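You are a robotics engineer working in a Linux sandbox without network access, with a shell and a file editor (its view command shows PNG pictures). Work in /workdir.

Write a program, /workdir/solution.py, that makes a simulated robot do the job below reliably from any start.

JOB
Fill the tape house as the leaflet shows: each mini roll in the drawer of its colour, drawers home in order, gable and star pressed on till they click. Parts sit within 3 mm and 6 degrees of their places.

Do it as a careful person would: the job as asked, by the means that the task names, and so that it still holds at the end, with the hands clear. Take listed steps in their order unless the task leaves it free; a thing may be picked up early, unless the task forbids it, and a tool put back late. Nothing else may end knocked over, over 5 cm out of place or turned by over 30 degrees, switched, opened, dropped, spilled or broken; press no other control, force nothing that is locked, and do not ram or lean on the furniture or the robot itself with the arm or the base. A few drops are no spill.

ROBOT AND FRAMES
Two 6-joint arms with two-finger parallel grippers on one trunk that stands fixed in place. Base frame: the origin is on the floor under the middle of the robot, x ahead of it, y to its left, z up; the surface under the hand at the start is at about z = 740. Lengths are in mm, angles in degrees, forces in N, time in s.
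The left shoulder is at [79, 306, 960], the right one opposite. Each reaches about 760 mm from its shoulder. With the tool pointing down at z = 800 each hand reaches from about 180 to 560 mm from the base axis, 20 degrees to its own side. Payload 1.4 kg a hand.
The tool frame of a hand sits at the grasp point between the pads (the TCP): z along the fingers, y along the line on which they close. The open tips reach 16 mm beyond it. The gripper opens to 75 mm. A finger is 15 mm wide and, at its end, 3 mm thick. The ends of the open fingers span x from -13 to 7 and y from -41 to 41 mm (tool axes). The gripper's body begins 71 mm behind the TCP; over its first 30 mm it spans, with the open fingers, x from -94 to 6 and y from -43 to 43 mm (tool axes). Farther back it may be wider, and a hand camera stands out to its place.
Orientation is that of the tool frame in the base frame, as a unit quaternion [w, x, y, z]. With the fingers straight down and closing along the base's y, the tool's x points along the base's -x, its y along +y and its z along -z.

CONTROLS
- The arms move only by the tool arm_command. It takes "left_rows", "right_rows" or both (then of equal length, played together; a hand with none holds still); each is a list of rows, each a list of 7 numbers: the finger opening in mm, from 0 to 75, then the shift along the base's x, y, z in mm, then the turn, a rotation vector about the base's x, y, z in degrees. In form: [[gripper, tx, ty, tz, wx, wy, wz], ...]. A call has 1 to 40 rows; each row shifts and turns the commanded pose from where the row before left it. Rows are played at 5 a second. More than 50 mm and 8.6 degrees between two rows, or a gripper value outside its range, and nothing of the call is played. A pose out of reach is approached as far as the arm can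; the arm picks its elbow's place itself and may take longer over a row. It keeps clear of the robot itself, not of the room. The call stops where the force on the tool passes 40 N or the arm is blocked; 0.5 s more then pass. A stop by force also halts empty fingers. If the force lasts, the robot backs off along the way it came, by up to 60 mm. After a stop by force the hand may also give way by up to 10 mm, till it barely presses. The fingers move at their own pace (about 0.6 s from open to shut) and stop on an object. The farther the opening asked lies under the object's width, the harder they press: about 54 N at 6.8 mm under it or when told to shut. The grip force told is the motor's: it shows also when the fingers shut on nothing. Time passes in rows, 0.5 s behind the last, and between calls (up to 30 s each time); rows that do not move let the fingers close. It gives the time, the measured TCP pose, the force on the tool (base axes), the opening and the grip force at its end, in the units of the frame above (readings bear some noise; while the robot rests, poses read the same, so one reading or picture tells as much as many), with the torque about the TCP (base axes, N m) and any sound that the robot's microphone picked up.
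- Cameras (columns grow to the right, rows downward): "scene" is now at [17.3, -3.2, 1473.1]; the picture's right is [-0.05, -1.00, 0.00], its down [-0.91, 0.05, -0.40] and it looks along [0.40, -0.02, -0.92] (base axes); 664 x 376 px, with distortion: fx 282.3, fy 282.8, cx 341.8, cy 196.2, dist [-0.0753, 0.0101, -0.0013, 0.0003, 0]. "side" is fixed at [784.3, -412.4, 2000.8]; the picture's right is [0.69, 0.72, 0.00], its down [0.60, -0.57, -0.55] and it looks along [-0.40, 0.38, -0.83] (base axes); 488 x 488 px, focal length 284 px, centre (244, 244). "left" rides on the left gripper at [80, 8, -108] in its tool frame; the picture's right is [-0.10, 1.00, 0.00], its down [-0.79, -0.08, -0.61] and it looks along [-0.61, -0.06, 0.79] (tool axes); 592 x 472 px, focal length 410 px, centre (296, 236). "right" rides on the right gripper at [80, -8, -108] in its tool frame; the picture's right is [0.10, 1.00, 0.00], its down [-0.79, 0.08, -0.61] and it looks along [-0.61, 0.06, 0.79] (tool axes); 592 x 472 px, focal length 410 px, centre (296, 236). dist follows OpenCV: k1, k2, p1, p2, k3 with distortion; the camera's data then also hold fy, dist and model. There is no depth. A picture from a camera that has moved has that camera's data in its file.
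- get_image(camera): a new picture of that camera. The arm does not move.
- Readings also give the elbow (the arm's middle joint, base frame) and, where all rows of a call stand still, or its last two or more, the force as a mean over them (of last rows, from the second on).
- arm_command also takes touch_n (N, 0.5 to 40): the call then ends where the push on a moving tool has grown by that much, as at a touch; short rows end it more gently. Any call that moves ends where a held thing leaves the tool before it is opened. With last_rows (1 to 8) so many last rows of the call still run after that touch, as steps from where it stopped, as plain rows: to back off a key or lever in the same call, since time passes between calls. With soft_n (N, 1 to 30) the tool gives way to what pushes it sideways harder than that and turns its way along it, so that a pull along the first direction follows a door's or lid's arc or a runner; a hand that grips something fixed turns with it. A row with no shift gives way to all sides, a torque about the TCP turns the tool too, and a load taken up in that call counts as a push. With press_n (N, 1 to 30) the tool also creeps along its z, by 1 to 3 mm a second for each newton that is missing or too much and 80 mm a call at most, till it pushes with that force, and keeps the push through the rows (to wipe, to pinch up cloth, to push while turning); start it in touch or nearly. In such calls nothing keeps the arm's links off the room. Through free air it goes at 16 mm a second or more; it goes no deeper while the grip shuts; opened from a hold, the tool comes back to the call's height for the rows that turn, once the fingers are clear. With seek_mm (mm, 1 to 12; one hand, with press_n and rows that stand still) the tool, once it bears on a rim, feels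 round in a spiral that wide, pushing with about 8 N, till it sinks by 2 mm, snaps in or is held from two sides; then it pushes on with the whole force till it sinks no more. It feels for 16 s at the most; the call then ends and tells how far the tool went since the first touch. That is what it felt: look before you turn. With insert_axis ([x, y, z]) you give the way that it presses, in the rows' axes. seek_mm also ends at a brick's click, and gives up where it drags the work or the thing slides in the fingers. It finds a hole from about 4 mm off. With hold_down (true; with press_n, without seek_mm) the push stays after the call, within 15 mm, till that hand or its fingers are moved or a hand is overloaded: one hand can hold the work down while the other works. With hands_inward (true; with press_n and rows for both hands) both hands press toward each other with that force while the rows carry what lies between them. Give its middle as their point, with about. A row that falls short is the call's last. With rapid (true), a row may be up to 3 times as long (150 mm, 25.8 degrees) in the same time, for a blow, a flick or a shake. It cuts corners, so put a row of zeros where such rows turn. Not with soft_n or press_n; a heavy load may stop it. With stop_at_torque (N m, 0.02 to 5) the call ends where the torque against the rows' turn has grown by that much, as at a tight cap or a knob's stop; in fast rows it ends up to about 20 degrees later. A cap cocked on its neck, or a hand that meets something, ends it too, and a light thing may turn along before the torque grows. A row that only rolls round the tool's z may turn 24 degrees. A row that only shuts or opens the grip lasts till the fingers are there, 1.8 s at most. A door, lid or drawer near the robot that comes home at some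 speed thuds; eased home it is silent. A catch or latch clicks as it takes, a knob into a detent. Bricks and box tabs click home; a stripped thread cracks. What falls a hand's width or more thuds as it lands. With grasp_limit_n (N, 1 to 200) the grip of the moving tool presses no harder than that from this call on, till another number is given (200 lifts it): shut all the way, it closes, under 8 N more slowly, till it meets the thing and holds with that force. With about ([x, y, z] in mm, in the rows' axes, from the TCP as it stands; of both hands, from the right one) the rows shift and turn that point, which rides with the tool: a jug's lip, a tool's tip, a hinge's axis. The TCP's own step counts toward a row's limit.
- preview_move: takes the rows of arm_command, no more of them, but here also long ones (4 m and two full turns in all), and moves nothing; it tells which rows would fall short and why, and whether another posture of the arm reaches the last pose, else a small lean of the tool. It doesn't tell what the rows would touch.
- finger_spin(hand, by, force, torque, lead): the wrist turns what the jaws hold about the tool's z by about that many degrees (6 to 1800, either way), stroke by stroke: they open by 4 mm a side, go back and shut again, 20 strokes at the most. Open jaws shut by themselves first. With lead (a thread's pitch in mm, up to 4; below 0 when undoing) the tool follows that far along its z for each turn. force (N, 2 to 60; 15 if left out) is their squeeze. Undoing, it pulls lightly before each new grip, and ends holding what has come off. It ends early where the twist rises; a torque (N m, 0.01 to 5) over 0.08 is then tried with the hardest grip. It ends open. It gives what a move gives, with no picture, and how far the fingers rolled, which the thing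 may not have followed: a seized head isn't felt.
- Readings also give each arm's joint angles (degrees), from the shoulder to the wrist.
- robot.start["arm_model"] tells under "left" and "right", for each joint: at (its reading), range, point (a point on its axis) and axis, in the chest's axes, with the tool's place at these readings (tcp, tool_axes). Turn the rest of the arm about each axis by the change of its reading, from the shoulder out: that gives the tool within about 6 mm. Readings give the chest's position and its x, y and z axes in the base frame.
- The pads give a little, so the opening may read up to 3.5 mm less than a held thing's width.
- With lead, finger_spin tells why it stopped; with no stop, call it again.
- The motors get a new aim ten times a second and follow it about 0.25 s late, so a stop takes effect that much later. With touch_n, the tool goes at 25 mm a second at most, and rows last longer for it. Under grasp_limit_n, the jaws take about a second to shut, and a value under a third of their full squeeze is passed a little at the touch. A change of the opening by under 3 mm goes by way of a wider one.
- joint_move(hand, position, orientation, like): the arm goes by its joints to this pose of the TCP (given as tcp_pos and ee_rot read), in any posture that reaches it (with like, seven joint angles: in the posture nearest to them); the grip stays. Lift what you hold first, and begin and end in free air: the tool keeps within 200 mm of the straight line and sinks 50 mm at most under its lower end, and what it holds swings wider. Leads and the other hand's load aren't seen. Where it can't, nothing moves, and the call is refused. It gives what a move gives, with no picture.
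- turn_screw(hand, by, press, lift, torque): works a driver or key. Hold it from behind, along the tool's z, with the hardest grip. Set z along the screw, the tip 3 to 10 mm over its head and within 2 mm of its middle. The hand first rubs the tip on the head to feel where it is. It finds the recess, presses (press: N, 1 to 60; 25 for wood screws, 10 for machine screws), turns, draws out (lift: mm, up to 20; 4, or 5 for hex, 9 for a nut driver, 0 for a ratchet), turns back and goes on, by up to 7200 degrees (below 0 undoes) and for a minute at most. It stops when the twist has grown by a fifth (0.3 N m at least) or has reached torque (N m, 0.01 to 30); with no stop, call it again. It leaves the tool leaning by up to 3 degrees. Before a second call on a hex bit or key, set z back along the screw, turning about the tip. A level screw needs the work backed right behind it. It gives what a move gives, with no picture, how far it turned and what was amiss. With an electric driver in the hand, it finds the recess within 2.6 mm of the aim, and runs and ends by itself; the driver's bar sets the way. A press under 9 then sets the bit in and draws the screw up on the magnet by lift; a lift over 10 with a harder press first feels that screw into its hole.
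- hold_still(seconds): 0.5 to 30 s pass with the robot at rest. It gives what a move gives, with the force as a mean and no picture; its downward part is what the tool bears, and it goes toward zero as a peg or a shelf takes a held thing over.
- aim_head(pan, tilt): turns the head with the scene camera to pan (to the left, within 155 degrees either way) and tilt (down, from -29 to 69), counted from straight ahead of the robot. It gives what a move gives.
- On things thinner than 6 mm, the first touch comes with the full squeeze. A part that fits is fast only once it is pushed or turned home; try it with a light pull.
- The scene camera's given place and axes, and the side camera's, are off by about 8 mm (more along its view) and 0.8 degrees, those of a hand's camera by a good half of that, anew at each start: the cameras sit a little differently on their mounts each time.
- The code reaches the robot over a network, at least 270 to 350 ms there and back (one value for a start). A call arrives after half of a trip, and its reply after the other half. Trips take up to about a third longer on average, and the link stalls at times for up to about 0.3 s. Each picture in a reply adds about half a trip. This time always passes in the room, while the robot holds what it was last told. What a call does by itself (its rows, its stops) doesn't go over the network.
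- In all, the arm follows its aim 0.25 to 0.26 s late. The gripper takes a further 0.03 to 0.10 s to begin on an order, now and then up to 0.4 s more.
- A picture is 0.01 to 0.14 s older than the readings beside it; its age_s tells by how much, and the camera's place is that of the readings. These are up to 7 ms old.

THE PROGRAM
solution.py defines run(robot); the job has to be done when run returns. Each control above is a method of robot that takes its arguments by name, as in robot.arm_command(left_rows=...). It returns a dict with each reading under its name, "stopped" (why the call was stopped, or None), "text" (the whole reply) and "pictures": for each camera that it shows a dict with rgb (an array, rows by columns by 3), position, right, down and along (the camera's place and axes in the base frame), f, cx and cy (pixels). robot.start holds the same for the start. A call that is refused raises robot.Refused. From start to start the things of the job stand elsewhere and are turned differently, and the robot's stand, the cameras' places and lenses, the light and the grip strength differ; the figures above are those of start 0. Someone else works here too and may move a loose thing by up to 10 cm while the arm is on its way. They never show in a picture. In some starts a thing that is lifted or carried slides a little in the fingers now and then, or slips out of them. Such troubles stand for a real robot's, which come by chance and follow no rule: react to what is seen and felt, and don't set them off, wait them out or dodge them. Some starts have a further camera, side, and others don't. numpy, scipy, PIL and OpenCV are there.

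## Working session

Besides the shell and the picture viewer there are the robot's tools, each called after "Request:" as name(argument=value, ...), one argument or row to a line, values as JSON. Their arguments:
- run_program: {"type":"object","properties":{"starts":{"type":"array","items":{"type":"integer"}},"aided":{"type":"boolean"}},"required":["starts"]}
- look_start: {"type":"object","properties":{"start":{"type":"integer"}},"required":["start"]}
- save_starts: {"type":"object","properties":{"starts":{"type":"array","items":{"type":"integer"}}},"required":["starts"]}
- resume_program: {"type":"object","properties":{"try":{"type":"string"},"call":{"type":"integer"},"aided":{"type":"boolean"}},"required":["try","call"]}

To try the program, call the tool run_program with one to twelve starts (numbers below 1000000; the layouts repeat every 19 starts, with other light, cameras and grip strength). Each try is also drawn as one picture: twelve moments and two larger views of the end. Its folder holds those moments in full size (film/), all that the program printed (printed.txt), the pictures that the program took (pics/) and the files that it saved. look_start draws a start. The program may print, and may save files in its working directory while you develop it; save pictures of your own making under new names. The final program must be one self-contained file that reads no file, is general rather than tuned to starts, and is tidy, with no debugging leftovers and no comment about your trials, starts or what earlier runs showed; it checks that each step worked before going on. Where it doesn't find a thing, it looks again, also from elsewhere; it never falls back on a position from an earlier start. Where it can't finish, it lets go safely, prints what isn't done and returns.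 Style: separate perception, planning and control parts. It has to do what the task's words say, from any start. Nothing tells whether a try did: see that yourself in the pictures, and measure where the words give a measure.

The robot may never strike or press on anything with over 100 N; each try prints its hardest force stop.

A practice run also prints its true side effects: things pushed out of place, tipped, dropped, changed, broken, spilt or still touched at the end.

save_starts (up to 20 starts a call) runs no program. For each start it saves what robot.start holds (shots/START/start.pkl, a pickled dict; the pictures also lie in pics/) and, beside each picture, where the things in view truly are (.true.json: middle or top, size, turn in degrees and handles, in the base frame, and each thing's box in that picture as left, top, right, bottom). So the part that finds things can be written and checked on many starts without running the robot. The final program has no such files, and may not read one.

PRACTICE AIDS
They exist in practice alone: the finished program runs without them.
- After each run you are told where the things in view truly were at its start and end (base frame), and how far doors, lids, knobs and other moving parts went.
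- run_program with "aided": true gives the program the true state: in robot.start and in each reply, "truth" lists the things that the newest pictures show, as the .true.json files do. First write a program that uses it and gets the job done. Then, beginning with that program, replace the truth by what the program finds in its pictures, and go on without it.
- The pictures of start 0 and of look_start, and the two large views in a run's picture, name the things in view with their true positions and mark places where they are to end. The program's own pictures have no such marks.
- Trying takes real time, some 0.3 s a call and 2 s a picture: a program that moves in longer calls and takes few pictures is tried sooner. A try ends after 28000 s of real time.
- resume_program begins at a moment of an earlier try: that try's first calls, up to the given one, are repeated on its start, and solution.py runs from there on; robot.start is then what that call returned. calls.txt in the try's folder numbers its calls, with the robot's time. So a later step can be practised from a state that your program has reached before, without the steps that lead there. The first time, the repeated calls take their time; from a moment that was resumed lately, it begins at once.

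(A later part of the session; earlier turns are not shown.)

```bash
cd /workdir/dev; sed -n 1,36p ../runs/030_start136/notes.txt | cut -c1-200; cat d8.py; cat s1.py; cat t2.py; grep -n "def slack" -B2 -A14 src/30*; grep -n "def unstretched" -A10 src/30*
```

```text
[26 50] gather
[26 50] bring_near purple drawer
[26 50] bring_near pink drawer
[26 50] bring_near yellow drawer
[26 50] bring_near green drawer
[26 50] bring_near yellow roll
[26 50] bring_near red roll
[26 50] bring_near white roll
[26 50] bring_near white drawer
[26 50] bring_near orange roll
[26 50] bring_near pink roll
[26 50] bring_near red drawer
[26 50] bring_near blue drawer
[26 50] bring_near blue roll
[26 50] bring_near green roll
[26 50] bring_near purple roll
[26 50] bring_near orange drawer
[26 50] slide orange drawer Move(left c783 w3 tilt54 tw0@-22 -> [699. 155.] yaw4 [])
[29 60]    see orange drawer 0.69/1.00 m0
[29 60] !! the orange drawer has moved
[29 60] bring_near orange drawer
[29 60] make_way get at the orange drawer
[29 60] !! there is no way to get at the orange drawer
[29 60] bring_near orange drawer
[29 60] make_way get at the orange drawer
[29 60] !! there is no way to get at the orange drawer
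[29 60] bring_near orange drawer
[29 60] make_way get at the orange drawer
[29 60] !! there is no way to get at the orange drawer
[29 60] bring_near orange drawer
[29 60] make_way get at the orange drawer
[29 60] !! there is no way to get at the orange drawer
[29 60] stow red
[29 60] carry_out yellow roll Move(left c16 w35 tilt0 tw0@0 -> [425. 225.] yaw0 [])
[29 60] pick left yellow roll Grasp(w35 tilt0)
[31 88]    see yellow roll 0.62/1.00 m0
from replay import *
np.set_printoptions(precision=1,suppress=True,linewidth=200)
def setup(G):
    rt=G['route']
    def route(space,start,goal,opening,room=12.0):
        r=rt(space,start,goal,opening,room)
        if r is None:
            a=space.arm;W=space.world
            print('NOWAY',G['R'].n,opening,room,'joints',a.joints,'ends',space.room(np.array([start,goal]),opening,-5),'goalJ',a.solve(goal),start[:3,3],goal[:3,3])
            for z in(0,10,20,30,45,65,100):
                print(z,[float(space.room((G['shift'](x,0,z)@start)[None],opening,-5)[0].round(1)) for x in(0,-10,-20,-35,-70)],a.solve(G['shift'](0,0,z)@start))
            print([(str(t),space.obstacles and G['room_among'](G['placed']([t]),*space.balls(start[None],a.joints[None],np.array([opening]))).round(1)) for t in W.things if G['gap'](t.pose,start)<250])
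        return r
    G['route']=route
    ps=G['plan_setting_down']
    def p2(W,arm):
        r=ps(W,arm)
        if r is None:
            goals,costs=G['free_places'](W,arm.load,[]);tools=goals@G['inverse'](arm.load.place);sp=G['Space'](W,arm,ignore=W.family(arm.load))
            print('SET',np.unique(goals[:,:2,3],axis=0).round().tolist(),np.isfinite(G['strain'](arm,tools)).sum(),sp.room(tools,55).max(),sp.room(G['shift'](z=10)@tools,55).max(),G['to_step'](arm.grasp.seat@arm.load.place),G['to_step'](arm.load.place@arm.grasp.seat))
        return r
    G['plan_setting_down']=p2
replay(sys.argv[1],int(sys.argv[2]),setup=setup,quiet=True)
# s1.py run n : replays, pickles the world state (things, arms) to /tmp/state.pkl
from replay import *
def setup(G):
    sv=G['survey']
    def survey(W):
        G['WW']=W;return sv(W)
    G['survey']=survey
G=replay(sys.argv[1],int(sys.argv[2]),setup=setup,quiet=True);W=G['WW']
T=[(G['NOUNS'][t.shape],t.name,t.pose,W.things.index(t.bearer) if t.bearer in W.things else None,t.first_pose) for t in W.things]
pickle.dump((T,[a.faults for a in W.arms],W.rims,[a.joints for a in W.arms]),open(sys.argv[3],'wb'))
for n,nm,P,b,h in T:
    if b is None: print(n,nm,P[:2,3].round(),round(G['yaw_of'](P)),end='; ')
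print(W.rims,[a.faults.round(1) for a in W.arms])
# load a dumped state into the mock:  from t2 import load; G,g,W,kit=load('/tmp/s65.pkl')
import mock,pickle,types,numpy as np
def load(f,L=8):
    G=mock.build(L,'e20.py',True);g=types.SimpleNamespace(**G)
    job=g.Job(types.SimpleNamespace(Refused=KeyError));W=job.world
    T,F,rims,J=pickle.load(open(f,'rb'));W.rims=rims
    for a,fl,j in zip(W.arms,F,J): W.estimate.mean[a.slot]=fl;a.read(j,0);a.aim=a.joints
    SH={v:k for k,v in g.NOUNS.items()};ts=[];kit={}
    for n,nm,P,b,h in T:
        t=W.create(SH[n]);t.name=nm;t.seen=3;t.put_on_table(P,g.sliding(1,1));t.first_pose=h;ts.append(t)
        kit[(t.shape,nm) if t.shape in g.SMALL else t.shape]=t
    for t,(n,nm,P,b,h) in zip(ts,T):
        if b is not None: t.put(ts[b],g.inverse(T[b][2])@P,g.floating(.1,.1))
    job.kit=kit
    return G,g,W,job
if __name__=='__main__':
    import top,cv2,sys
    G,g,W,job=load(sys.argv[1]);cv2.imwrite('/workdir/v/a.png',top.top(G,W,title=''))
    for t in W.things:
        if not t.bearer: print(t,t.pose[:2,3].round(),round(g.yaw_of(t.pose)))
90-
91-
92:def slack(joints):
93-    """How many degrees are left to the nearest joint limit."""
94-    return np.minimum(joints - JOINT_LOW, JOINT_HIGH - joints).min(axis=-1)
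95-
96-
97-def unstretched(joints, least=21.0):
98-    """Rows of joint angles with the elbow kept from going straight, which shortens the arm by next to nothing."""
99-    bent = joints + np.outer((least - joints[:, 2].clip(13.8)).clip(0), (0, -0.49, 0, -0.51, 0, 0))
100-    bent[:, 2] = bent[:, 2].clip(least)
101-    return bent
102-
103-
104-class ArmModel:
105-    """Where a hand truly is, given its motors' readings and the faults estimated so far."""
106-
97:def unstretched(joints, least=21.0):
98-    """Rows of joint angles with the elbow kept from going straight, which shortens the arm by next to nothing."""
99-    bent = joints + np.outer((least - joints[:, 2].clip(13.8)).clip(0), (0, -0.49, 0, -0.51, 0, 0))
100-    bent[:, 2] = bent[:, 2].clip(least)
101-    return bent
102-
103-
104-class ArmModel:
105-    """Where a hand truly is, given its motors' readings and the faults estimated so far."""
106-
107-    shape = PALM
```

```bash
cd /workdir/dev; python3 s1.py ../runs/030_start136 30 /tmp/s136.pkl | tail -2 | cut -c1-1200; sed -n 1,91p src/30*
```

```text
roll red [475. 267.] 0; roll yellow [416. 131.] 0; roll orange [534. 231.] 0; roll green [648. 124.] 0; drawer purple [274. 364.] 40; drawer orange [823. 214.] 1; house house [442. -24.] 91; gable's rest gable's rest [625. 295.] 3; star's block star's block [ 591. -198.] 28; leaflet leaflet [733. -94.] -1; roll white [ 448. -562.] 0; drawer green [ 392. -386.] -4; drawer pink [ 335. -236.] 7; roll blue [624. -80.] 0; roll pink [508. -91.] 0; roll purple [ 697. -360.] 0; drawer red [ 597. -312.] 130; drawer blue [ 572. -482.] 140; drawer yellow [305. 127.] 122; drawer white [525. 411.] 91; {1: (np.float32(11.400001), np.float64(526.0), np.float64(0.019999999999999907)), -1: (np.float32(15.6), np.float64(-626.0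), np.float64(-8.326672684688674e-17))} [array([ 0.2,  0. , -1. ,  2.1,  1.2, -0.7,  0. ,  0. ,  0.3,  0.5,  1.8,  0. ,  9.6,  0.9,  0.6,  0.2, -0.9,  0. , -5.3, -1.1,  0.5, -0.5, -0.4,  0.2, -0.2,  0. , -0.2, -0. , -0. ,  0. ]), array([ 0.1,  0.2, -0.9, -2.3,  0.1, -1.2,  0. ,  0.1,  0.2,  0.6,  1.3,  0. , -9.7,  2.4,  4.2,  0. , -1.2,  0. ,  0.5,  2.3,  0.6,  0.2, -0.1,  0.1,  0.2,  0.7, -0.2, -0. ,  0. , -0.2])]
# =============================================================================
# Kinematics: the arm as drawn, and as it truly stands
# =============================================================================

JOINT_LOW = np.array([-148.0, -88.0, 22.0, -88.0, 2.0, -118.0])
JOINT_HIGH = np.array([173.0, 118.0, 175.0, 88.0, 178.0, 118.0])
UPPER_ARM, FOREARM, WRIST_LINK = 264.0, np.array([-60.0, 245.0]), 74.0
FLANGE_TO_TOOL = shift(44.0, 0.0, 166.3)
LINK_MASSES = ((1.47, (0, 0, 130)), (0.98, (-50, 0, 125)), (0.47, (-35, 0, 55)), (0.4, (0, 0, 10)),
               (0.55, (0, 0, 75)))
FINGERS_DOWN = turn("y", 180.0)


def pointing(yaw, tilt, roll=0.0):
    """The tool pointing down, tilted toward the direction yaw and rolled about its own z."""
    return turn("z", yaw) @ turn("y", np.negative(tilt)) @ turn("z", roll) @ FINGERS_DOWN


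class Chain:
    """One arm's links. Side is +1 for the left arm and -1 for the right, its mirror image."""

    def __init__(self, side, chest):
        self.side = side
        self.shoulder = np.add(chest, (60.0, 300.0 * side, 0.0))
        mirror = np.diag([1.0, side, 1.0, 1.0])
        self.mount = mirror @ from_step([79.7, 7.8, -107.9, -28.44, -31.38, 91.77]) @ np.diag([side, 1.0, 1.0, 1.0])

    def frames(self, joints):
        """The frames of the six joints and of the tool."""
        q = np.moveaxis(joints, -1, 0)
        links = (pose(self.shoulder) @ turn("z", -self.side * q[0]),
                 shift(20.0) @ turn("y", q[1]),
                 shift(z=UPPER_ARM) @ turn("y", q[2]),
                 shift(FOREARM[0], 0.0, FOREARM[1]) @ turn("y", q[3]),
                 shift(z=WRIST_LINK) @ turn("x", self.side * (90 - q[4])),
                 turn("z", -self.side * q[5]),
                 FLANGE_TO_TOOL)
        return list(itertools.accumulate(links, np.matmul))

    def tool(self, joints):
        return self.frames(joints)[-1]

    def axes(self, frames):
        """The directions about which the joints' angles grow."""
        signs = (-self.side, 1, 1, 1, -self.side, -self.side)
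        return [sign * frame[..., :3, k] for frame, sign, k in zip(frames, signs, (2, 1, 1, 1, 0, 2))]

    def twists(self, frames):
        """The step about the origin that a degree of each joint gives, as six columns."""
        axes = np.array(self.axes(frames))
        return np.c_[np.radians(np.cross([frame[:3, 3] for frame in frames[:6]], axes)), axes].T

    def loads(self, joints):
        """The torque (N m) that the arm's own weight puts on each joint."""
        frames = self.frames(joints)
        axes = self.axes(frames)
        loads, moment, mass = np.zeros(np.shape(joints)), 0.0, 0.0
        for k in range(5, 0, -1):
            link_mass, centre = LINK_MASSES[k - 1]
            mass += link_mass
            moment = moment + link_mass * (frames[k] @ (*centre, 1.0))[..., :3]
            lever = moment - mass * frames[k][..., :3, 3]
            loads[..., k] = 9.81e-3 * (lever[..., 0] * axes[k][..., 1] - lever[..., 1] * axes[k][..., 0])
        return loads

    def solve(self, tool):
        """The joint angles for tool poses. Where the arm is too short, the elbow is past its limit by as much."""
        wrist = (tool @ inverse(FLANGE_TO_TOOL))[..., :3, 3] - self.shoulder
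        azimuth = np.degrees(np.arctan2(wrist[..., 1], wrist[..., 0]))
        hand = turn("z", -azimuth) @ tool @ FINGERS_DOWN
        pitch = np.arctan2(hand[..., 0, 2], hand[..., 2, 2])
        sway = np.degrees(np.arcsin(-hand[..., 1, 2].clip(-1, 1)))
        roll = np.degrees(np.arctan2(hand[..., 1, 0], hand[..., 1, 1]))
        out = np.hypot(wrist[..., 0], wrist[..., 1]) - 20.0 + WRIST_LINK * np.sin(pitch)
        up = wrist[..., 2] + WRIST_LINK * np.cos(pitch)
        forearm = np.linalg.norm(FOREARM)
        cosine = (out ** 2 + up ** 2 - UPPER_ARM ** 2 - forearm ** 2) / (2 * UPPER_ARM * forearm)
        bend = np.arccos(cosine.clip(-1, 1))
        lift = np.arctan2(out, up) - np.arctan2(forearm * np.sin(bend), UPPER_ARM + forearm * np.cos(bend))
        elbow = bend - np.arctan2(*FOREARM)
        return np.stack([-self.side * azimuth, np.degrees(lift), np.degrees(elbow) - 100 * (cosine - 1).clip(0),
                         np.degrees(pitch - lift - elbow) + 180, 90 + self.side * sway, self.side * roll], axis=-1)

    def sharpen(self, joints, position):
        """Coarsely read joint angles, corrected by the finer reading of the tool's position."""
        frames = self.frames(joints)
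        rates = (step_map(pose(-frames[-1][:3, 3])) @ self.twists(frames))[:3]
        miss = position - frames[-1][:3, 3]
        return joints + rates.T @ np.linalg.solve(rates @ rates.T + 2.0 * np.eye(3), miss)
```

```bash
cd /workdir; grep -l "def drawer_hooks\|def wall_hooks\|def hooks" runs/*/solution.py | head -3;  grep -h "^def .*hook" runs/*/solution.py | sort | uniq -c
```

```text
runs/010_start10/solution.py
runs/010_start11/solution.py
runs/010_start12/solution.py
     73 def core_hooks(roll, heading):
     65 def hooks(world, thing):
     20 def plan_slide(world, thing, choices, score, least_gain, hooked=False):
```

```bash
cd /workdir; f=$(grep -l "^def hooks" runs/*/solution.py | tail -1); echo $f; grep -n "^def hooks" -A26 $f
```

```text
runs/021_start37/solution.py
1725:def hooks(world, thing):
1726-    """Ways to put the shut fingers into a roll or a drawer, each with the goals that it may be drawn to."""
1727-    rim, radius, depths = CUPS[thing.shape]
1728-    shoulder = min((arm.chain.shoulder for arm in world.arms), key=lambda spot: gap(pose(spot), thing.pose))
1729-    outward = upright(*thing.pose[:3, 3], np.degrees(np.arctan2(*(thing.pose[:2, 3] - shoulder[:2])[::-1])))
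1730-    angles, ways = grid(np.arange(0.0, 360.0, 15.0), (25.0, 45.0, 70.0, 100.0, 140.0, 190.0))
1731-    goals = shift(ways * np.cos(np.radians(angles)), ways * np.sin(np.radians(angles))) @ thing.pose
1732-    for yaw, tilt, roll in zip(*grid((-25, 0, 25), (20, 35, 45, 50, 55, 60), (0, -40, 40, -75, 75, -100, 100))):
1733-        for rank, depth in enumerate(depths):
1734-            tool, size = dipped(pointing(yaw, tilt, roll), rim, depth)
1735-            spare = radius - size
1736-            if spare > 0.5:
1737-                cost = tilt_cost(tilt) + abs(roll) / 8 + 5.0 * max(0.0, 3 - spare) + 10.0 * rank
1738-                yield Grasp(inverse(thing.pose) @ outward @ shift(-max(0.0, spare - 2)) @ tool, 0.0, 20.0, cost), goals
1739-
1740-
1741-def dipped(tool, rim, depth):
1742-    """A turned tool with its shut fingers sunk below the middle of a rim, and the radius that they take up there."""
1743-    points = carry(tool, HOOK_POINTS)
1744-    sunk = points[points[:, 2] < points[:, 2].min() + depth]
1745-    middle = (sunk.min(axis=0) + sunk.max(axis=0)) / 2
1746-    return pose((0, 0, rim - depth / 2) - middle) @ tool, np.linalg.norm((sunk - middle)[:, :2], axis=1).max()
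1747-
1748-
1749-HOOK_POINTS = np.vstack([finger.bulk.surface(1.5) for finger in FINGERS.values()])
1750-HOOK_POINTS = HOOK_POINTS[HOOK_POINTS[:, 2] > -12]
1751-
```

```bash
cd /workdir/dev
./e <<'E'
cut('66','def plan_setting_down(','def insertion_cost(','''def landings(world, arm, goals):
    """For each goal of a load, the best tool pose and its cost. What the hand cannot undo of a swing, the table does."""
    thing, grasp = arm.load, arm.grasp
    swing, shares = to_step(thing.place @ grasp.seat), np.linspace(1.0, 0.0, 5)
    seats = grasp.seat @ inverse(np.array([from_step(share * swing) for share in shares]))
    heights = carry(seats @ thing.place, thing.shape.skin)[..., 2].min(axis=1) - thing.shape.skin[:, 2].min()
    tools, space = goals @ (shift(z=-heights) @ seats)[:, None], Space(world, arm, ignore=world.family(thing))
    costs = np.array([landing_costs(space, row, [grasp] * len(goals)) for row in tools])
    costs += 4.0 * np.linalg.norm(swing[3:]) * (1 - shares[:, None])
    return tools[costs.argmin(axis=0), np.arange(len(goals))], costs.min(axis=0)


def plan_setting_down(world, arm):
    """A place for what an arm holds, or None: a free one for a small part, and else the stand that it came from."""
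    stands = [thing.pose @ seat for stand, part, seat in STANDS.values() if part is arm.load.shape
              for thing in world.of(stand)]
    goals, costs = (stands[0] @ turn("z", (0.0, 180.0)), 0.0) if stands else free_places(world, arm.load, [])
    costs = costs + landings(world, arm, goals)[1]
    return goals[costs.argmin()] if np.isfinite(costs).any() else None


''')
cut('75','def set_down(','def lay_down(','''def set_down(arm, goal):
    """Carries the load to a pose on the table, and lets it go there."""
    thing, grasp = arm.load, arm.grasp

    def tool(height):
        if not askew(arm):
            return shift(z=height) @ goal @ inverse(thing.place)
        (landing,), (cost,) = landings(arm.world, arm, goal[None])
        return shift(z=height) @ required(landing if np.isfinite(cost) else None, f"set the {thing} down there")

    arm.travel(tool(38.0 if thing.missed > 1 else 13.0))
    arm.look()
    arm.straight(tool(-0.5), speed=30.0, touching=True)
    release(arm, grasp.opening)
    rise(arm, grasp.lift)
    watch(arm, thing)


''')
sub('50','(12.0, 24.0, 36.0, 48.0)','(12.0, 24.0, 36.0, 48.0, 60.0)')
E
grep -n "def inverse" -A8 src/10*; grep -n "def to_step" -A5 src/10*; ls e2*.py; cat rec.py | head -80
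```

```text
56:def inverse(matrix):
57-    result = identities(matrix.shape[:-2])
58-    result[..., :3, :3] = matrix[..., :3, :3].swapaxes(-1, -2)
59-    result[..., :3, 3:] = -result[..., :3, :3] @ matrix[..., :3, 3:]
60-    return result
61-
62-
63-def carry(matrix, points):
64-    """Points moved by a pose, or by each pose of a stack."""
78:def to_step(matrix):
79-    return np.r_[matrix[:3, 3], turn_vector(matrix[:3, :3])]
80-
81-
82-def step_map(matrix):
83-    """Restates small steps made in the frame of a pose as steps in the frame around it."""
e2.py
e20.py
e21.py


# ---- dev only: recorder ----
import pickle, time, traceback, zlib
np.set_printoptions(precision=1, suppress=True, linewidth=200)
class Rec:
    def __init__(s, robot):
        s.robot = robot; s.start = robot.start; s.Refused = robot.Refused; s.n = 0; s.t = 0
        s.f = open('log.pkl', 'wb'); s.out = open('notes.txt', 'w'); s.put('start', {}, robot.start)
    def put(s, name, kw, r):
        d = {k: v for k, v in r.items() if k not in ('arm_model', 'pictures')}
        d['pictures'] = {c: {k: (zlib.crc32(np.ascontiguousarray(v).tobytes()) if k == 'rgb' else v) for k, v in p.items()} for c, p in r.get('pictures', {}).items()}
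        s.last = r; s.t = r.get('t', s.t)
        pickle.dump((name, kw, d), s.f); s.f.flush()
    def note(s, *a):
        print('[%d %.0f]' % (s.n, s.t), *a, file=s.out, flush=True)
    def __getattr__(s, name):
        def call(**kw):
            r = getattr(s.robot, name)(**kw); s.n += 1; s.put(name, kw, r); return r
        return call
def true_pose(t):
    return upright(t['centre'][0], t['centre'][1], 740, t['yaw'] + 90.) @ shift({'little drawer': 6, 'plywood house': -41.7}.get(t['name'], 0))
def run(robot):
    global REC, note
    REC = robot if hasattr(type(robot), 'note') else Rec(robot); note = REC.note
    try: main(REC)
    except Exception:
        note(traceback.format_exc()); print(traceback.format_exc().splitlines()[-1])
    print('calls', REC.n, 't', REC.t, 'cpu %.0f' % time.process_time())
def dump(world, name):
    pickle.dump(([(NOUNS[t.shape],t.pose,t.seen,t.colour,t.side_votes) for t in world.things],[a.faults for a in world.arms],world.rims),open(name,'wb'))
def _short(a):
    if isinstance(a,Thing): return str(a)
    if isinstance(a,Arm): return a.name
    if isinstance(a,Move): return 'Move(%s c%.0f w%.0f tilt%.0f tw%.0f@%.0f -> %s yaw%.0f %s)'%(a.arm.name,a.cost,a.grasp.width,180-lean_of(a.grasp.seat),yaw_of(a.grasp.displacement),a.grasp.seat[1,3],a.goal[:2,3].round(),yaw_of(a.goal),[str(b) for b in a.blockers])
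    if isinstance(a,Grasp): return 'Grasp(w%.0f tilt%.0f)'%(a.width,180-lean_of(a.seat))
    if isinstance(a,Shape): return NOUNS[a]
    return a if isinstance(a,(str,int)) else ''
def _traced(name,f):
    def g(*a,**k):
        note(name,*[s for s in map(_short,a) if s!=''])
        return f(*a,**k)
    return g
def trace(*names):
    for n in names:
        if '.' in n: c,m=n.split('.');setattr(globals()[c],m,_traced(m,getattr(globals()[c],m)))
        else: globals()[n]=_traced(n,globals()[n])
_watch=watch
def watch(arm,*things,**k):
    try: _watch(arm,*things,**k)
    finally: note('   see',*['%s %s m%d%s'%(t,'%.2f/%.2f'%(t.sighting.support,t.sighting.share) if t.sighting else None,t.missed,' '+str(to_step(inverse(t.seat)@t.place)) if t.bearer else '') for t in things])
_straight=Arm.straight
def straight(s,*goals,**k):
    r=_straight(s,*goals,**k);e=to_step(pose(-goals[-1][:3,3])@s.pose@inverse(goals[-1])@pose(goals[-1][:3,3]))
    note('   str err',e,'w%.1f'%s.opening,r.get('heard',''));return r
Arm.straight=straight
_Tinit=Trouble.__init__
def _ti(s,*a): note('!!',*a);_Tinit(s,*a)
Trouble.__init__=_ti
_nudge=Arm.nudge
def nudge(s,goal,spot,lever):
    e=lambda:(carry(s.pose,spot)-carry(goal,spot));a=s.aim;b=e();_nudge(s,goal,spot,lever);note('   nudge',b,'->',e(),'J',[k+1 for k in range(6) if abs(s.aim-a)[k]>1e-6])
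Arm.nudge=nudge
_feel=Entry.feel
def feel(s,*st):
    r=_feel(s,*st);note('   feel',st[-1],'-> %.1f'%r[0],np.array(r[1]));return r
Entry.feel=feel
_press=Arm.press
def press(s,tool,spot,force):
    r=_press(s,tool,spot,force);note('   press',force,'|'.join(l for l in r['text'].split('\n') if not l.startswith(('left','right','chest','head','t:'))));return r
Arm.press=press
_flook=Fitting.look
def flook(s):
    try: _flook(s)
    finally: note('   fit',to_step(inverse(s.bearer.pose@s.seat)@s.part.pose))
Fitting.look=flook
_cen=centred
def centred(r,a):
    note('   off_aim',off_aim(r));return _cen(r,a)
_gu=Job.give_up
```

```bash
cd /workdir/dev; sed -n 80,120p rec.py; cat e21.py | head -20; grep -il resume *.py; ls ../runs/030_start130; head -3 ../runs/030_start130/calls.txt; sed -n 156,162p ../runs/030_start130/calls.txt | cut -c1-150
```

```text
_gu=Job.give_up
def give_up(s): note('GIVE UP',traceback.format_exc()[-900:] if 'Trouble' not in traceback.format_exc().splitlines()[-1] else '');_gu(s)
Job.give_up=give_up
TRACED=('carry_out','slide','pick','set_down','drop_in','centre','Entry.approach','Entry.run','push_home','clasp','release','Job.stow','find','Job.make_way','Job.bring_near','Job.mount','Job.put_back','Fitting.run','Job.inspect','Job.gather')
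_wipe=Arm.wipe
def wipe(s,tool,spot,force):
    b=s.pose;r=_wipe(s,tool,spot,force);note('   wipe asked',(tool-b)[:3,3],'went',(s.pose-b)[:3,3],r.get('heard',''));return r
Arm.wipe=wipe
import re
def main(robot):
    job=Job(robot);a=job.arms[0];P0=a.chain.tool(a.joints)
    for y in (100,220,306,380,450,520,600):
        for yaw,tilt in((0,0),(0,30),(60,0),(-60,0),(90,30),(-90,30)):
            T=upright(420,y,754,0)@pointing(yaw,tilt)
            step=np.r_[T[:3,3]-P0[:3,3],turn_vector(T[:3,:3]@P0[:3,:3].T)]
            rows=[[55.,*step.tolist()]]+[[55.,-10.,0,0,0,0,0]]*30
            r=robot.preview_move(left_rows=rows)
            note(y,yaw,tilt,r['text'][:600].replace('\n',' | '))
calls.txt
film
film.png
log.pkl
notes.txt
pics
printed.txt
solution.py
1 0.2 s get_image
2 1.8 s arm_command
3 2.2 s get_image
156 255.5 s get_image
157 258.2 s arm_command
158 258.5 s get_image
159 260.1 s arm_command
160 262.3 s arm_command
161 262.6 s get_image
162 265.8 s arm_command
```

```bash
cd /workdir/dev; cat > e22.py <<'E'
def resume(robot,RUN,N,until):
    import sys; sys.path.insert(0,'/workdir/dev'); from replay import Replay
    old=Replay('/workdir/runs/'+RUN, quiet=True)
    class Hybrid:
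        start=old.start; Refused=robot.Refused
        def __getattr__(s,name):
            if old.n==N: old.n+=1; note('LIVE')
            return getattr(old if old.n<N else robot,name)
    class Done(BaseException): pass
    st=Job.stow
    def stow(s,c):
        if c==until: raise Done()
        st(s,c)
    Job.stow=stow
    trace(*TRACED)
    try: Job(Hybrid()).run()
    except Done: pass
TRIES=4
E
echo "def main(robot): resume(robot,'030_start130',158,'white')" > e23.py; sh mk.sh e22.py e23.py
```

```text
(no output)
```

Request:
resume_program(
  try="030_start130",
  call=158,
  aided=true,
)

```text
start 130: the program ran to its end; ended at 371 s after 61 calls; force stops 0; side effects: none; picture: runs/031_start130/film.png
truly, at the start (base frame, mm): plywood house middle [533.0, 36.0, 787.0], turned -90.0 degrees; little drawer middle [421.0, -328.0, 753.0], turned -132.0 degrees; mini roll middle [286.0, 476.0, 747.0], turned -157.0 degrees; little drawer middle [299.0, 142.0, 753.0], turned -161.0 degrees; mini roll middle [433.0, -143.0, 747.0], turned -153.0 degrees; little drawer middle [394.0, -468.0, 753.0], turned -107.0 degrees; mini roll middle [434.0, 137.0, 747.0], turned -175.0 degrees; little drawer middle [661.0, 5.0, 753.0], turned 138.0 degrees; mini roll middle [407.0, 71.0, 747.0], turned -125.0 degrees; little drawer middle [546.0, -438.0, 753.0], turned -167.0 degrees; mini roll middle [680.0, 150.0, 747.0], turned 25.0 degrees; little drawer middle [364.0, 368.0, 753.0], turned -92.0 degrees; mini roll middle [725.0, 265.0, 747.0], turned 125.0 degrees; little drawer middle [475.0, 440.0, 753.0], turned 60.0 degrees; mini roll middle [659.0, -183.0, 747.0], turned 6.0 degrees; little drawer middle [666.0, -263.0,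 753.0], turned 158.0 degrees
truly, at the end (base frame, mm): plywood house middle [516.0, 21.0, 787.0], turned -91.0 degrees; little drawer middle [493.0, 101.0, 808.0], turned -91.0 degrees; mini roll middle [500.0, 100.0, 807.0], turned 122.0 degrees; little drawer middle [464.0, 271.0, 753.0], turned -90.0 degrees; mini roll middle [422.0, -175.0, 747.0], turned -154.0 degrees; little drawer middle [394.0, -468.0, 753.0], turned -107.0 degrees; mini roll middle [395.0, 223.0, 747.0], turned -174.0 degrees; little drawer middle [572.0, -221.0, 753.0], turned 179.0 degrees; mini roll middle [323.0, 223.0, 747.0], turned -128.0 degrees; little drawer middle [546.0, -438.0, 753.0], turned -167.0 degrees; mini roll middle [680.0, 150.0, 747.0], turned 25.0 degrees; little drawer middle [364.0, 368.0, 753.0], turned -92.0 degrees; mini roll middle [725.0, 265.0, 747.0], turned 125.0 degrees; little drawer middle [475.0, 440.0, 753.0], turned 60.0 degrees; mini roll middle [659.0, -183.0, 747.0], turned 6.0 degrees; little drawer middle [666.0, -263.0, 753.0], turned 158.0 degrees
calls 61 t 370.2 cpu 28
```

```bash
cd /workdir/dev; sed -n '/LIVE/,$p' ../runs/031_start130/notes.txt | cut -c1-170 | head -50; python3 - <<'E'
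from replay import *
E=entries('../runs/031_start130')
for n in range(0,14):
    r=E[n][2];T=r.get('truth')
    print(n,E[n][0][:5],r.get('heard',''),r.get('left_tcp_pos',''),r.get('left_gripper_width',''),r.get('left_grip_force',''),[(t['name'][:8],t['centre'],t['yaw'],t['tilt']) for t in (T or []) if t['name'] in('little drawer','mini roll') and abs(t['centre'][0]-380)<70 and abs(t['centre'][1]-60)<70] if T else '')
E
```

```text
[0 254] LIVE
[1 274] set_down left
[4 281]    str err [-1.4  0.1 -0.2  0.4  0.4 -0.4] w47.1 
[4 281] release left
[6 284]    str err [ 1.2 -0.9 -1.4  0.2 -0.1  0.1] w68.1 
[7 284]    see red drawer 0.54/0.76 m0
[7 284] stow red
[7 284]    off_aim [-2.1 -1.3]
[7 284] centre left red roll
[9 288]    see red drawer 0.65/0.88 m0
[10 290]    str err [-1.3 -1.4  0.8  0.2  0.1 -0.2] w0.1 
[11 290]    see red drawer 0.67/0.83 m0
[12 293]    nudge [-1.8 -0.4  0.7] -> [-0.5  0.7  0.5] J [1, 2, 3, 4, 5, 6]
[13 293]    see red drawer 0.62/0.83 m0
[14 295]    nudge [-7.5 -3.4  0.3] -> [-1.1  1.3  0.2] J [1, 2, 3, 4, 5, 6]
[15 297]    str err [ 1.4  0.3  0.6  0.  -0.3 -0.1] w0.1 
[16 297]    see red drawer 0.61/0.98 m0 red roll 0.67/0.81 m0 [ 1.  -2.4 -0.   0.   0.   0. ]
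[16 297]    off_aim [ 1.  -2.4]
[16 297] centre left red roll
[18 299]    see red drawer 0.67/0.89 m0
[19 302]    str err [-1.4 -0.1  0.   0.1  0.3  0.1] w0.1 
[20 302]    see red drawer 0.66/0.83 m0
[21 304]    nudge [-1.4  0.4  0.4] -> [-1.7  0.6  0. ] J [1, 2, 3, 4, 5, 6]
[22 304]    see red drawer 0.57/0.83 m0
[23 306]    nudge [ 1.9 -6.6  0.3] -> [-0.4 -1.6 -1.2] J [1, 2, 3, 4, 5, 6]
[24 308]    str err [ 0.7 -0.3  0.6 -0.1 -0.2 -0.1] w0.1 
[25 308]    see red drawer 0.56/0.99 m0 red roll 0.67/0.82 m0 [ 1.  -1.9  0.   0.   0.   0. ]
[25 308]    off_aim [ 1.  -1.9]
[25 308] centre left red roll
[27 310]    see red drawer 0.66/0.89 m0
[28 313]    str err [ 0.4 -0.1  0.6 -0.1 -0.1  0. ] w0.1 
[29 313]    see red drawer 0.69/0.84 m0
[30 315]    nudge [ 3.6 -6.5  0.4] -> [-0.  -0.3 -0.9] J [1, 2, 3, 4, 5, 6]
[31 317]    str err [-0.6 -0.7 -0.2  0.   0.1  0.1] w0.1 
[32 317]    see red drawer 0.65/0.98 m0 red roll 0.67/0.78 m0 [ 0.5 -0.9 -0.   0.   0.   0. ]
[32 317]    off_aim [ 0.5 -0.9]
[32 317] pick left red drawer Grasp(w48 tilt33)
[34 320]    see red drawer 0.50/0.93 m0
[35 323]    str err [0.  2.1 0.8 0.1 0.3 0.2] w67.9 
[36 323]    see red drawer 0.59/1.00 m0
[37 326]    nudge [-0.3  1.9  1.3] -> [ 0.3  1.5 -0.6] J [1, 2, 3, 4, 5, 6]
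[38 326]    see red drawer 0.52/1.00 m0
[38 326] clasp left red drawer Grasp(w48 tilt33)
[40 330]    str err [ 0.6 -0.2  0.5 -0.2  0.1 -0. ] w48.1 
[41 330]    see red drawer 0.51/0.95 m0 [ 0.6 -0.2  0.4  1.6  0.5 -1.1]
[41 330] approach
[43 332]    see house 0.62/0.74 m0 red drawer 0.58/0.95 m0 [ 0.8 -0.2  0.4  1.8  0.5 -1.2]
[43 332] run
[44 335]    str err [-1.1  0.1  0.1 -0.1  0.1 -0.2] w48.1 
[45 335]    see house 0.64/0.65 m0 red drawer 0.55/0.95 m0 [ 0.8 -0.1  0.4  1.9  0.5 -1.3]
0 start  [389.3, 97.3, 812.4] 47.3 23.1 [('little d', [409.0, 107.0, 771.0], -97.0, 50), ('mini rol', [414.0, 104.0, 763.0], 107.0, 50)]
1 arm_c  [389.4, 98.4, 812.6] 47.1 22.5 [('little d', [409.0, 108.0, 771.0], -97.0, 50), ('mini rol', [413.0, 104.0, 763.0], 107.0, 50)]
2 arm_c  [351.2, 87.1, 814.8] 47.1 23.2 [('little d', [384.0, 101.0, 779.0], -89.0, 35), ('mini rol', [391.0, 99.0, 773.0], 120.0, 35)]
3 get_i     [('little d', [384.0, 101.0, 779.0], -89.0, 35), ('mini rol', [391.0, 99.0, 773.0], 120.0, 35)]
4 arm_c  [351.8, 85.4, 802.0] 47.1 22.5 [('little d', [386.0, 98.0, 767.0], -90.0, 33), ('mini rol', [393.0, 96.0, 761.0], 120.0, 33)]
5 arm_c  [352.5, 85.1, 802.6] 68.1 0.0 [('little d', [377.0, 98.0, 753.0], -90.0, 0), ('mini rol', [387.0, 95.0, 751.0], 125.0, 0)]
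6 arm_c  [354.3, 84.2, 833.8] 68.1 0.1 [('little d', [377.0, 98.0, 753.0], -90.0, 0), ('mini rol', [387.0, 95.0, 751.0], 125.0, 0)]
7 get_i     [('little d', [377.0, 98.0, 753.0], -90.0, 0), ('mini rol', [387.0, 95.0, 751.0], 125.0, 0)]
8 arm_c  [379.7, 87.1, 799.0] 19.8 0.0 [('little d', [377.0, 98.0, 753.0], -90.0, 0), ('mini rol', [387.0, 95.0, 751.0], 125.0, 0)]
9 get_i     [('little d', [377.0, 98.0, 753.0], -90.0, 0), ('mini rol', [387.0, 95.0, 751.0], 125.0, 0)]
10 arm_c  [376.2, 84.1, 779.0] 0.1 31.2 [('little d', [377.0, 98.0, 753.0], -90.0, 0), ('mini rol', [387.0, 95.0, 751.0], 125.0, 0)]
11 get_i     [('little d', [377.0, 98.0, 753.0], -90.0, 0), ('mini rol', [387.0, 95.0, 751.0], 125.0, 0)]
12 arm_c  [377.3, 85.3, 778.7] 0.1 31.4 [('little d', [377.0, 98.0, 753.0], -90.0, 0), ('mini rol', [387.0, 95.0, 751.0], 125.0, 0)]
13 get_i     [('little d', [377.0, 98.0, 753.0], -90.0, 0), ('mini rol', [387.0, 95.0, 751.0], 125.0, 0)]
```

```bash
cd /workdir/dev; sed -n 434,446p ../runs/030_start109/notes.txt | cut -c1-170; echo; sed -n 700,745p ../runs/030_start109/notes.txt | cut -c1-190; echo;  sed -n 688,712p ../runs/030_start133/notes.txt | cut -c1-170
```

```text
[416 759]    str err [-1.6 -1.2  0.8 -0.3 -0.1 -0.6] w47.6 
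[417 759]    see house 0.48/0.35 m0 blue drawer 0.45/0.77 m0 [-0.1 -0.   0.8 -0.   1.5 -0.1]
[417 759]    feel (16.0, 0.35, -1.0, -0.5) -> 12.4 [ 0.7 -0.4]
[418 764]    str err [-0.1  0.3  0.2 -0.  -0.3 -0.4] w47.6 
[419 764]    see house 0.49/0.34 m0 blue drawer 0.47/0.94 m0 [ 0.1 -0.  -0.   0.   0.1 -0.1]
[419 764]    feel (25.0, 0.0, 0.75, 0.5) -> 14.2 [  0.7 -15.2]
[420 768]    str err [-0.9 -0.3  0.1 -0.3  0.1 -0.3] w47.6 
[422 768] !! the house does not show where it should
[422 768]    see house None m6 blue drawer None m2 [-0.9 -0.  11.6  0.   0.1 -0.1]
[423 771]    str err [-0.8 -0.5  0.8 -0.1 -0.1 -0.1] w47.6 
[424 772] set_down left
[427 778]    str err [-1.3  1.7 -0.6  0.1  0.   0.5] w47.6 
[427 778] release left

[657 1207] clasp left gable's rest Grasp(w16 tilt47)
[661 1217] release left
[663 1220]    str err [ 0.3  1.4 -0.2  0.   0.1  0.1] w74.7 
[664 1220]    see gable's rest 0.66/0.44 m0
[664 1220] pick left gable Grasp(w16 tilt30)
[666 1223]    see gable 0.49/0.51 m0 [-0.1 -0.1  0.   0.3 -0.   0.1]
[667 1227]    str err [ 0.8  0.1  0.4  0.1 -0.2 -0.4] w35.8 
[668 1227]    see gable 0.62/0.67 m0 [-0.  -0.1  0.   0.3 -0.   0. ]
[668 1227] clasp left gable Grasp(w16 tilt30)
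[670 1231]    str err [-2.6  0.  -3.7  0.   0.8 -0. ] w15.5 
[671 1231]    see gable 0.66/0.51 m0 [-0.  -0.7  2.5  0.5  0.   0.1]
[671 1231] run
[675 1239]    see house 0.55/0.70 m0 gable 0.74/0.86 m0 [-0.  -1.   2.6 -0.4  0.   0.2]
[676 1242]    str err [-1.4  2.  -3.2  0.4  0.5  0. ] w15.5 
[678 1242]    see house 0.62/0.56 m0 gable 0.70/0.86 m0 [ 0.  -0.6  2.8 -0.4  0.   0.2]
[679 1245]    nudge [-0.8  3.2 -3.9] -> [-0.1  1.9 -2.7] J [1, 2, 3, 4, 5, 6]
[681 1245]    see house 0.60/0.55 m0 gable 0.71/0.86 m0 [ 0.  -0.6  2.7 -0.4  0.   0.3]
[682 1248]    nudge [-1.1  2.3 -3.2] -> [2.  0.3 2.2] J [1, 2, 3, 4, 5, 6]
[684 1248]    see house 0.59/0.63 m0 gable 0.69/0.89 m0 [ 0.  -0.6  2.7 -0.4  0.   0.3]
[685 1251]    nudge [1.5 0.4 2.1] -> [ 3.3 -0.6  4.3] J [1, 2, 3, 4, 5, 6]
[687 1251]    see house 0.57/0.63 m0 gable 0.70/0.86 m0 [ 0.  -0.6  2.7 -0.4  0.   0.3]
[687 1251] !! the gable does not come over its place
[688 1253] mount gable house
[688 1253] run
[693 1263]    see house 0.61/0.64 m0 gable 0.72/0.86 m0 [ 0.  -0.6  2.7 -0.4  0.   0.3]
[694 1266]    nudge [-3.5  2.  -3.9] -> [2.5 3.5 0.3] J [1, 2, 3, 4, 5, 6]
[696 1266]    see house 0.61/0.63 m0 gable 0.76/0.85 m0 [ 0.  -0.6  2.7 -0.4  0.   0.3]
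[697 1270]    str err [-2.   1.9 -2.5  0.2  0.8  0. ] w15.5 
[699 1270]    see house 0.62/0.58 m0 gable 0.73/0.89 m0 [ 0.1 -0.6  2.8 -0.4  0.   0.3]
[700 1272]    nudge [-3.2  2.8 -3.4] -> [-2.1  1.5 -2.5] J [1, 2, 3, 4, 5, 6]
[702 1272]    see house 0.59/0.58 m0 gable 0.71/0.89 m0 [ 0.1 -0.6  2.7 -0.4  0.   0.3]
[703 1276]    nudge [-2.2  1.4 -2.9] -> [ 1.  -0.8  0.8] J [1, 2, 3, 4, 5, 6]
[705 1276]    see house 0.58/0.63 m0 gable 0.72/0.88 m0 [ 0.1 -0.6  2.7 -0.4  0.   0.3]
[706 1279]    str err [ 0.3  0.1  3.5 -0.2 -0.2 -0.1] w15.5 
[708 1279]    see house 0.59/0.54 m0 gable 0.72/0.83 m0 [ 0.1 -0.3  3.2 -0.2  0.1  0.4]
[708 1279]    fit [ 1.5  0.6  8.9  0.  -0.2  0.1]
[709 1283]    wipe asked [-2.7 -1.1  0. ] went [-0.4 -0.6  0.6] 
[711 1283]    see house 0.61/0.58 m0 gable 0.72/0.81 m0 [ 0.1 -0.   2.9 -0.1  0.   0.4]
[711 1283]    fit [ 0.4  0.2  9.4 -0.1 -0.6  0.1]
[712 1287]    wipe asked [-1.6 -0.1  0. ] went [-1.5  0.7 -0.3] 
[714 1287]    see house 0.61/0.59 m0 gable 0.74/0.84 m0 [ 0.2 -0.3  2.9 -0.2  0.   0.4]
[714 1287]    fit [-2.3  0.6  9.1 -0.  -0.1  0.1]
[715 1291]    wipe asked [ 3.7 -1.7  0. ] went [ 2.7 -0.7  0.4] 
[717 1291]    see house 0.60/0.59 m0 gable 0.75/0.84 m0 [ 0.2 -1.   3.5 -0.1 -0.   0.4]
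[717 1291]    fit [-0.6  0.2  8.8  0.2 -0.1 -0.3]
[718 1295]    wipe asked [ 2.4  0.8 -0. ] went [ 0.7  0.1 -0.2] 

[662 1226] mount gable house
[662 1226] slide gable's rest Move(left c40 w16 tilt54 tw27@6 -> [634. 200.] yaw31 [])
[665 1235]    see gable's rest 0.61/0.52 m0
[666 1237]    str err [-0.5  1.3 -2.4  0.1  0.5  0.1] w74.9 
[667 1237]    see gable's rest 0.57/0.69 m0
[668 1240]    nudge [-0.5  0.8 -1.9] -> [ 0.3 -0.5 -1.8] J [1, 2, 3, 4, 5, 6]
[669 1240]    see gable's rest 0.58/0.68 m0
[669 1240] clasp left gable's rest Grasp(w16 tilt54)
[671 1246] !! the left arm stopped: stopped in row 7 (left hand): the held thing left the tool; the commanded pose is now the measured one
[671 1246] mount gable house
[671 1246] slide gable's rest Move(left c40 w16 tilt54 tw27@6 -> [595. 200.] yaw16 [])
[674 1248] !! the gable's rest does not show where it should
[674 1248]    see gable's rest None m7
[674 1248] find gable's rest
[676 1253] mount gable house
[676 1253] pick left gable Grasp(w16 tilt40)
[678 1257]    see gable 0.56/0.57 m0 [-0.1  0.  -0.3  0.1  0.1 -0.1]
[679 1260]    str err [-1.  -0.2 -2.5  0.2  0.6 -0.1] w35.9 
[680 1260]    see gable 0.60/0.66 m0 [-0.1  0.  -0.3  0.1  0.  -0.1]
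[681 1262]    nudge [-1.  -0.1 -2.3] -> [-0.9  0.9 -4.5] J [1, 2, 3, 4, 5, 6]
[682 1262]    see gable 0.49/0.68 m0 [-0.1  0.  -0.3  0.1  0.1 -0. ]
[682 1262] clasp left gable Grasp(w16 tilt40)
[684 1266]    str err [-1.2 -0.  -5.   0.   0.4  0. ] w15.2 
[685 1266]    see gable 0.60/0.59 m0 [-0.1 -0.2  0.1  0.6 -0.1  0.5]
[685 1266] run
```

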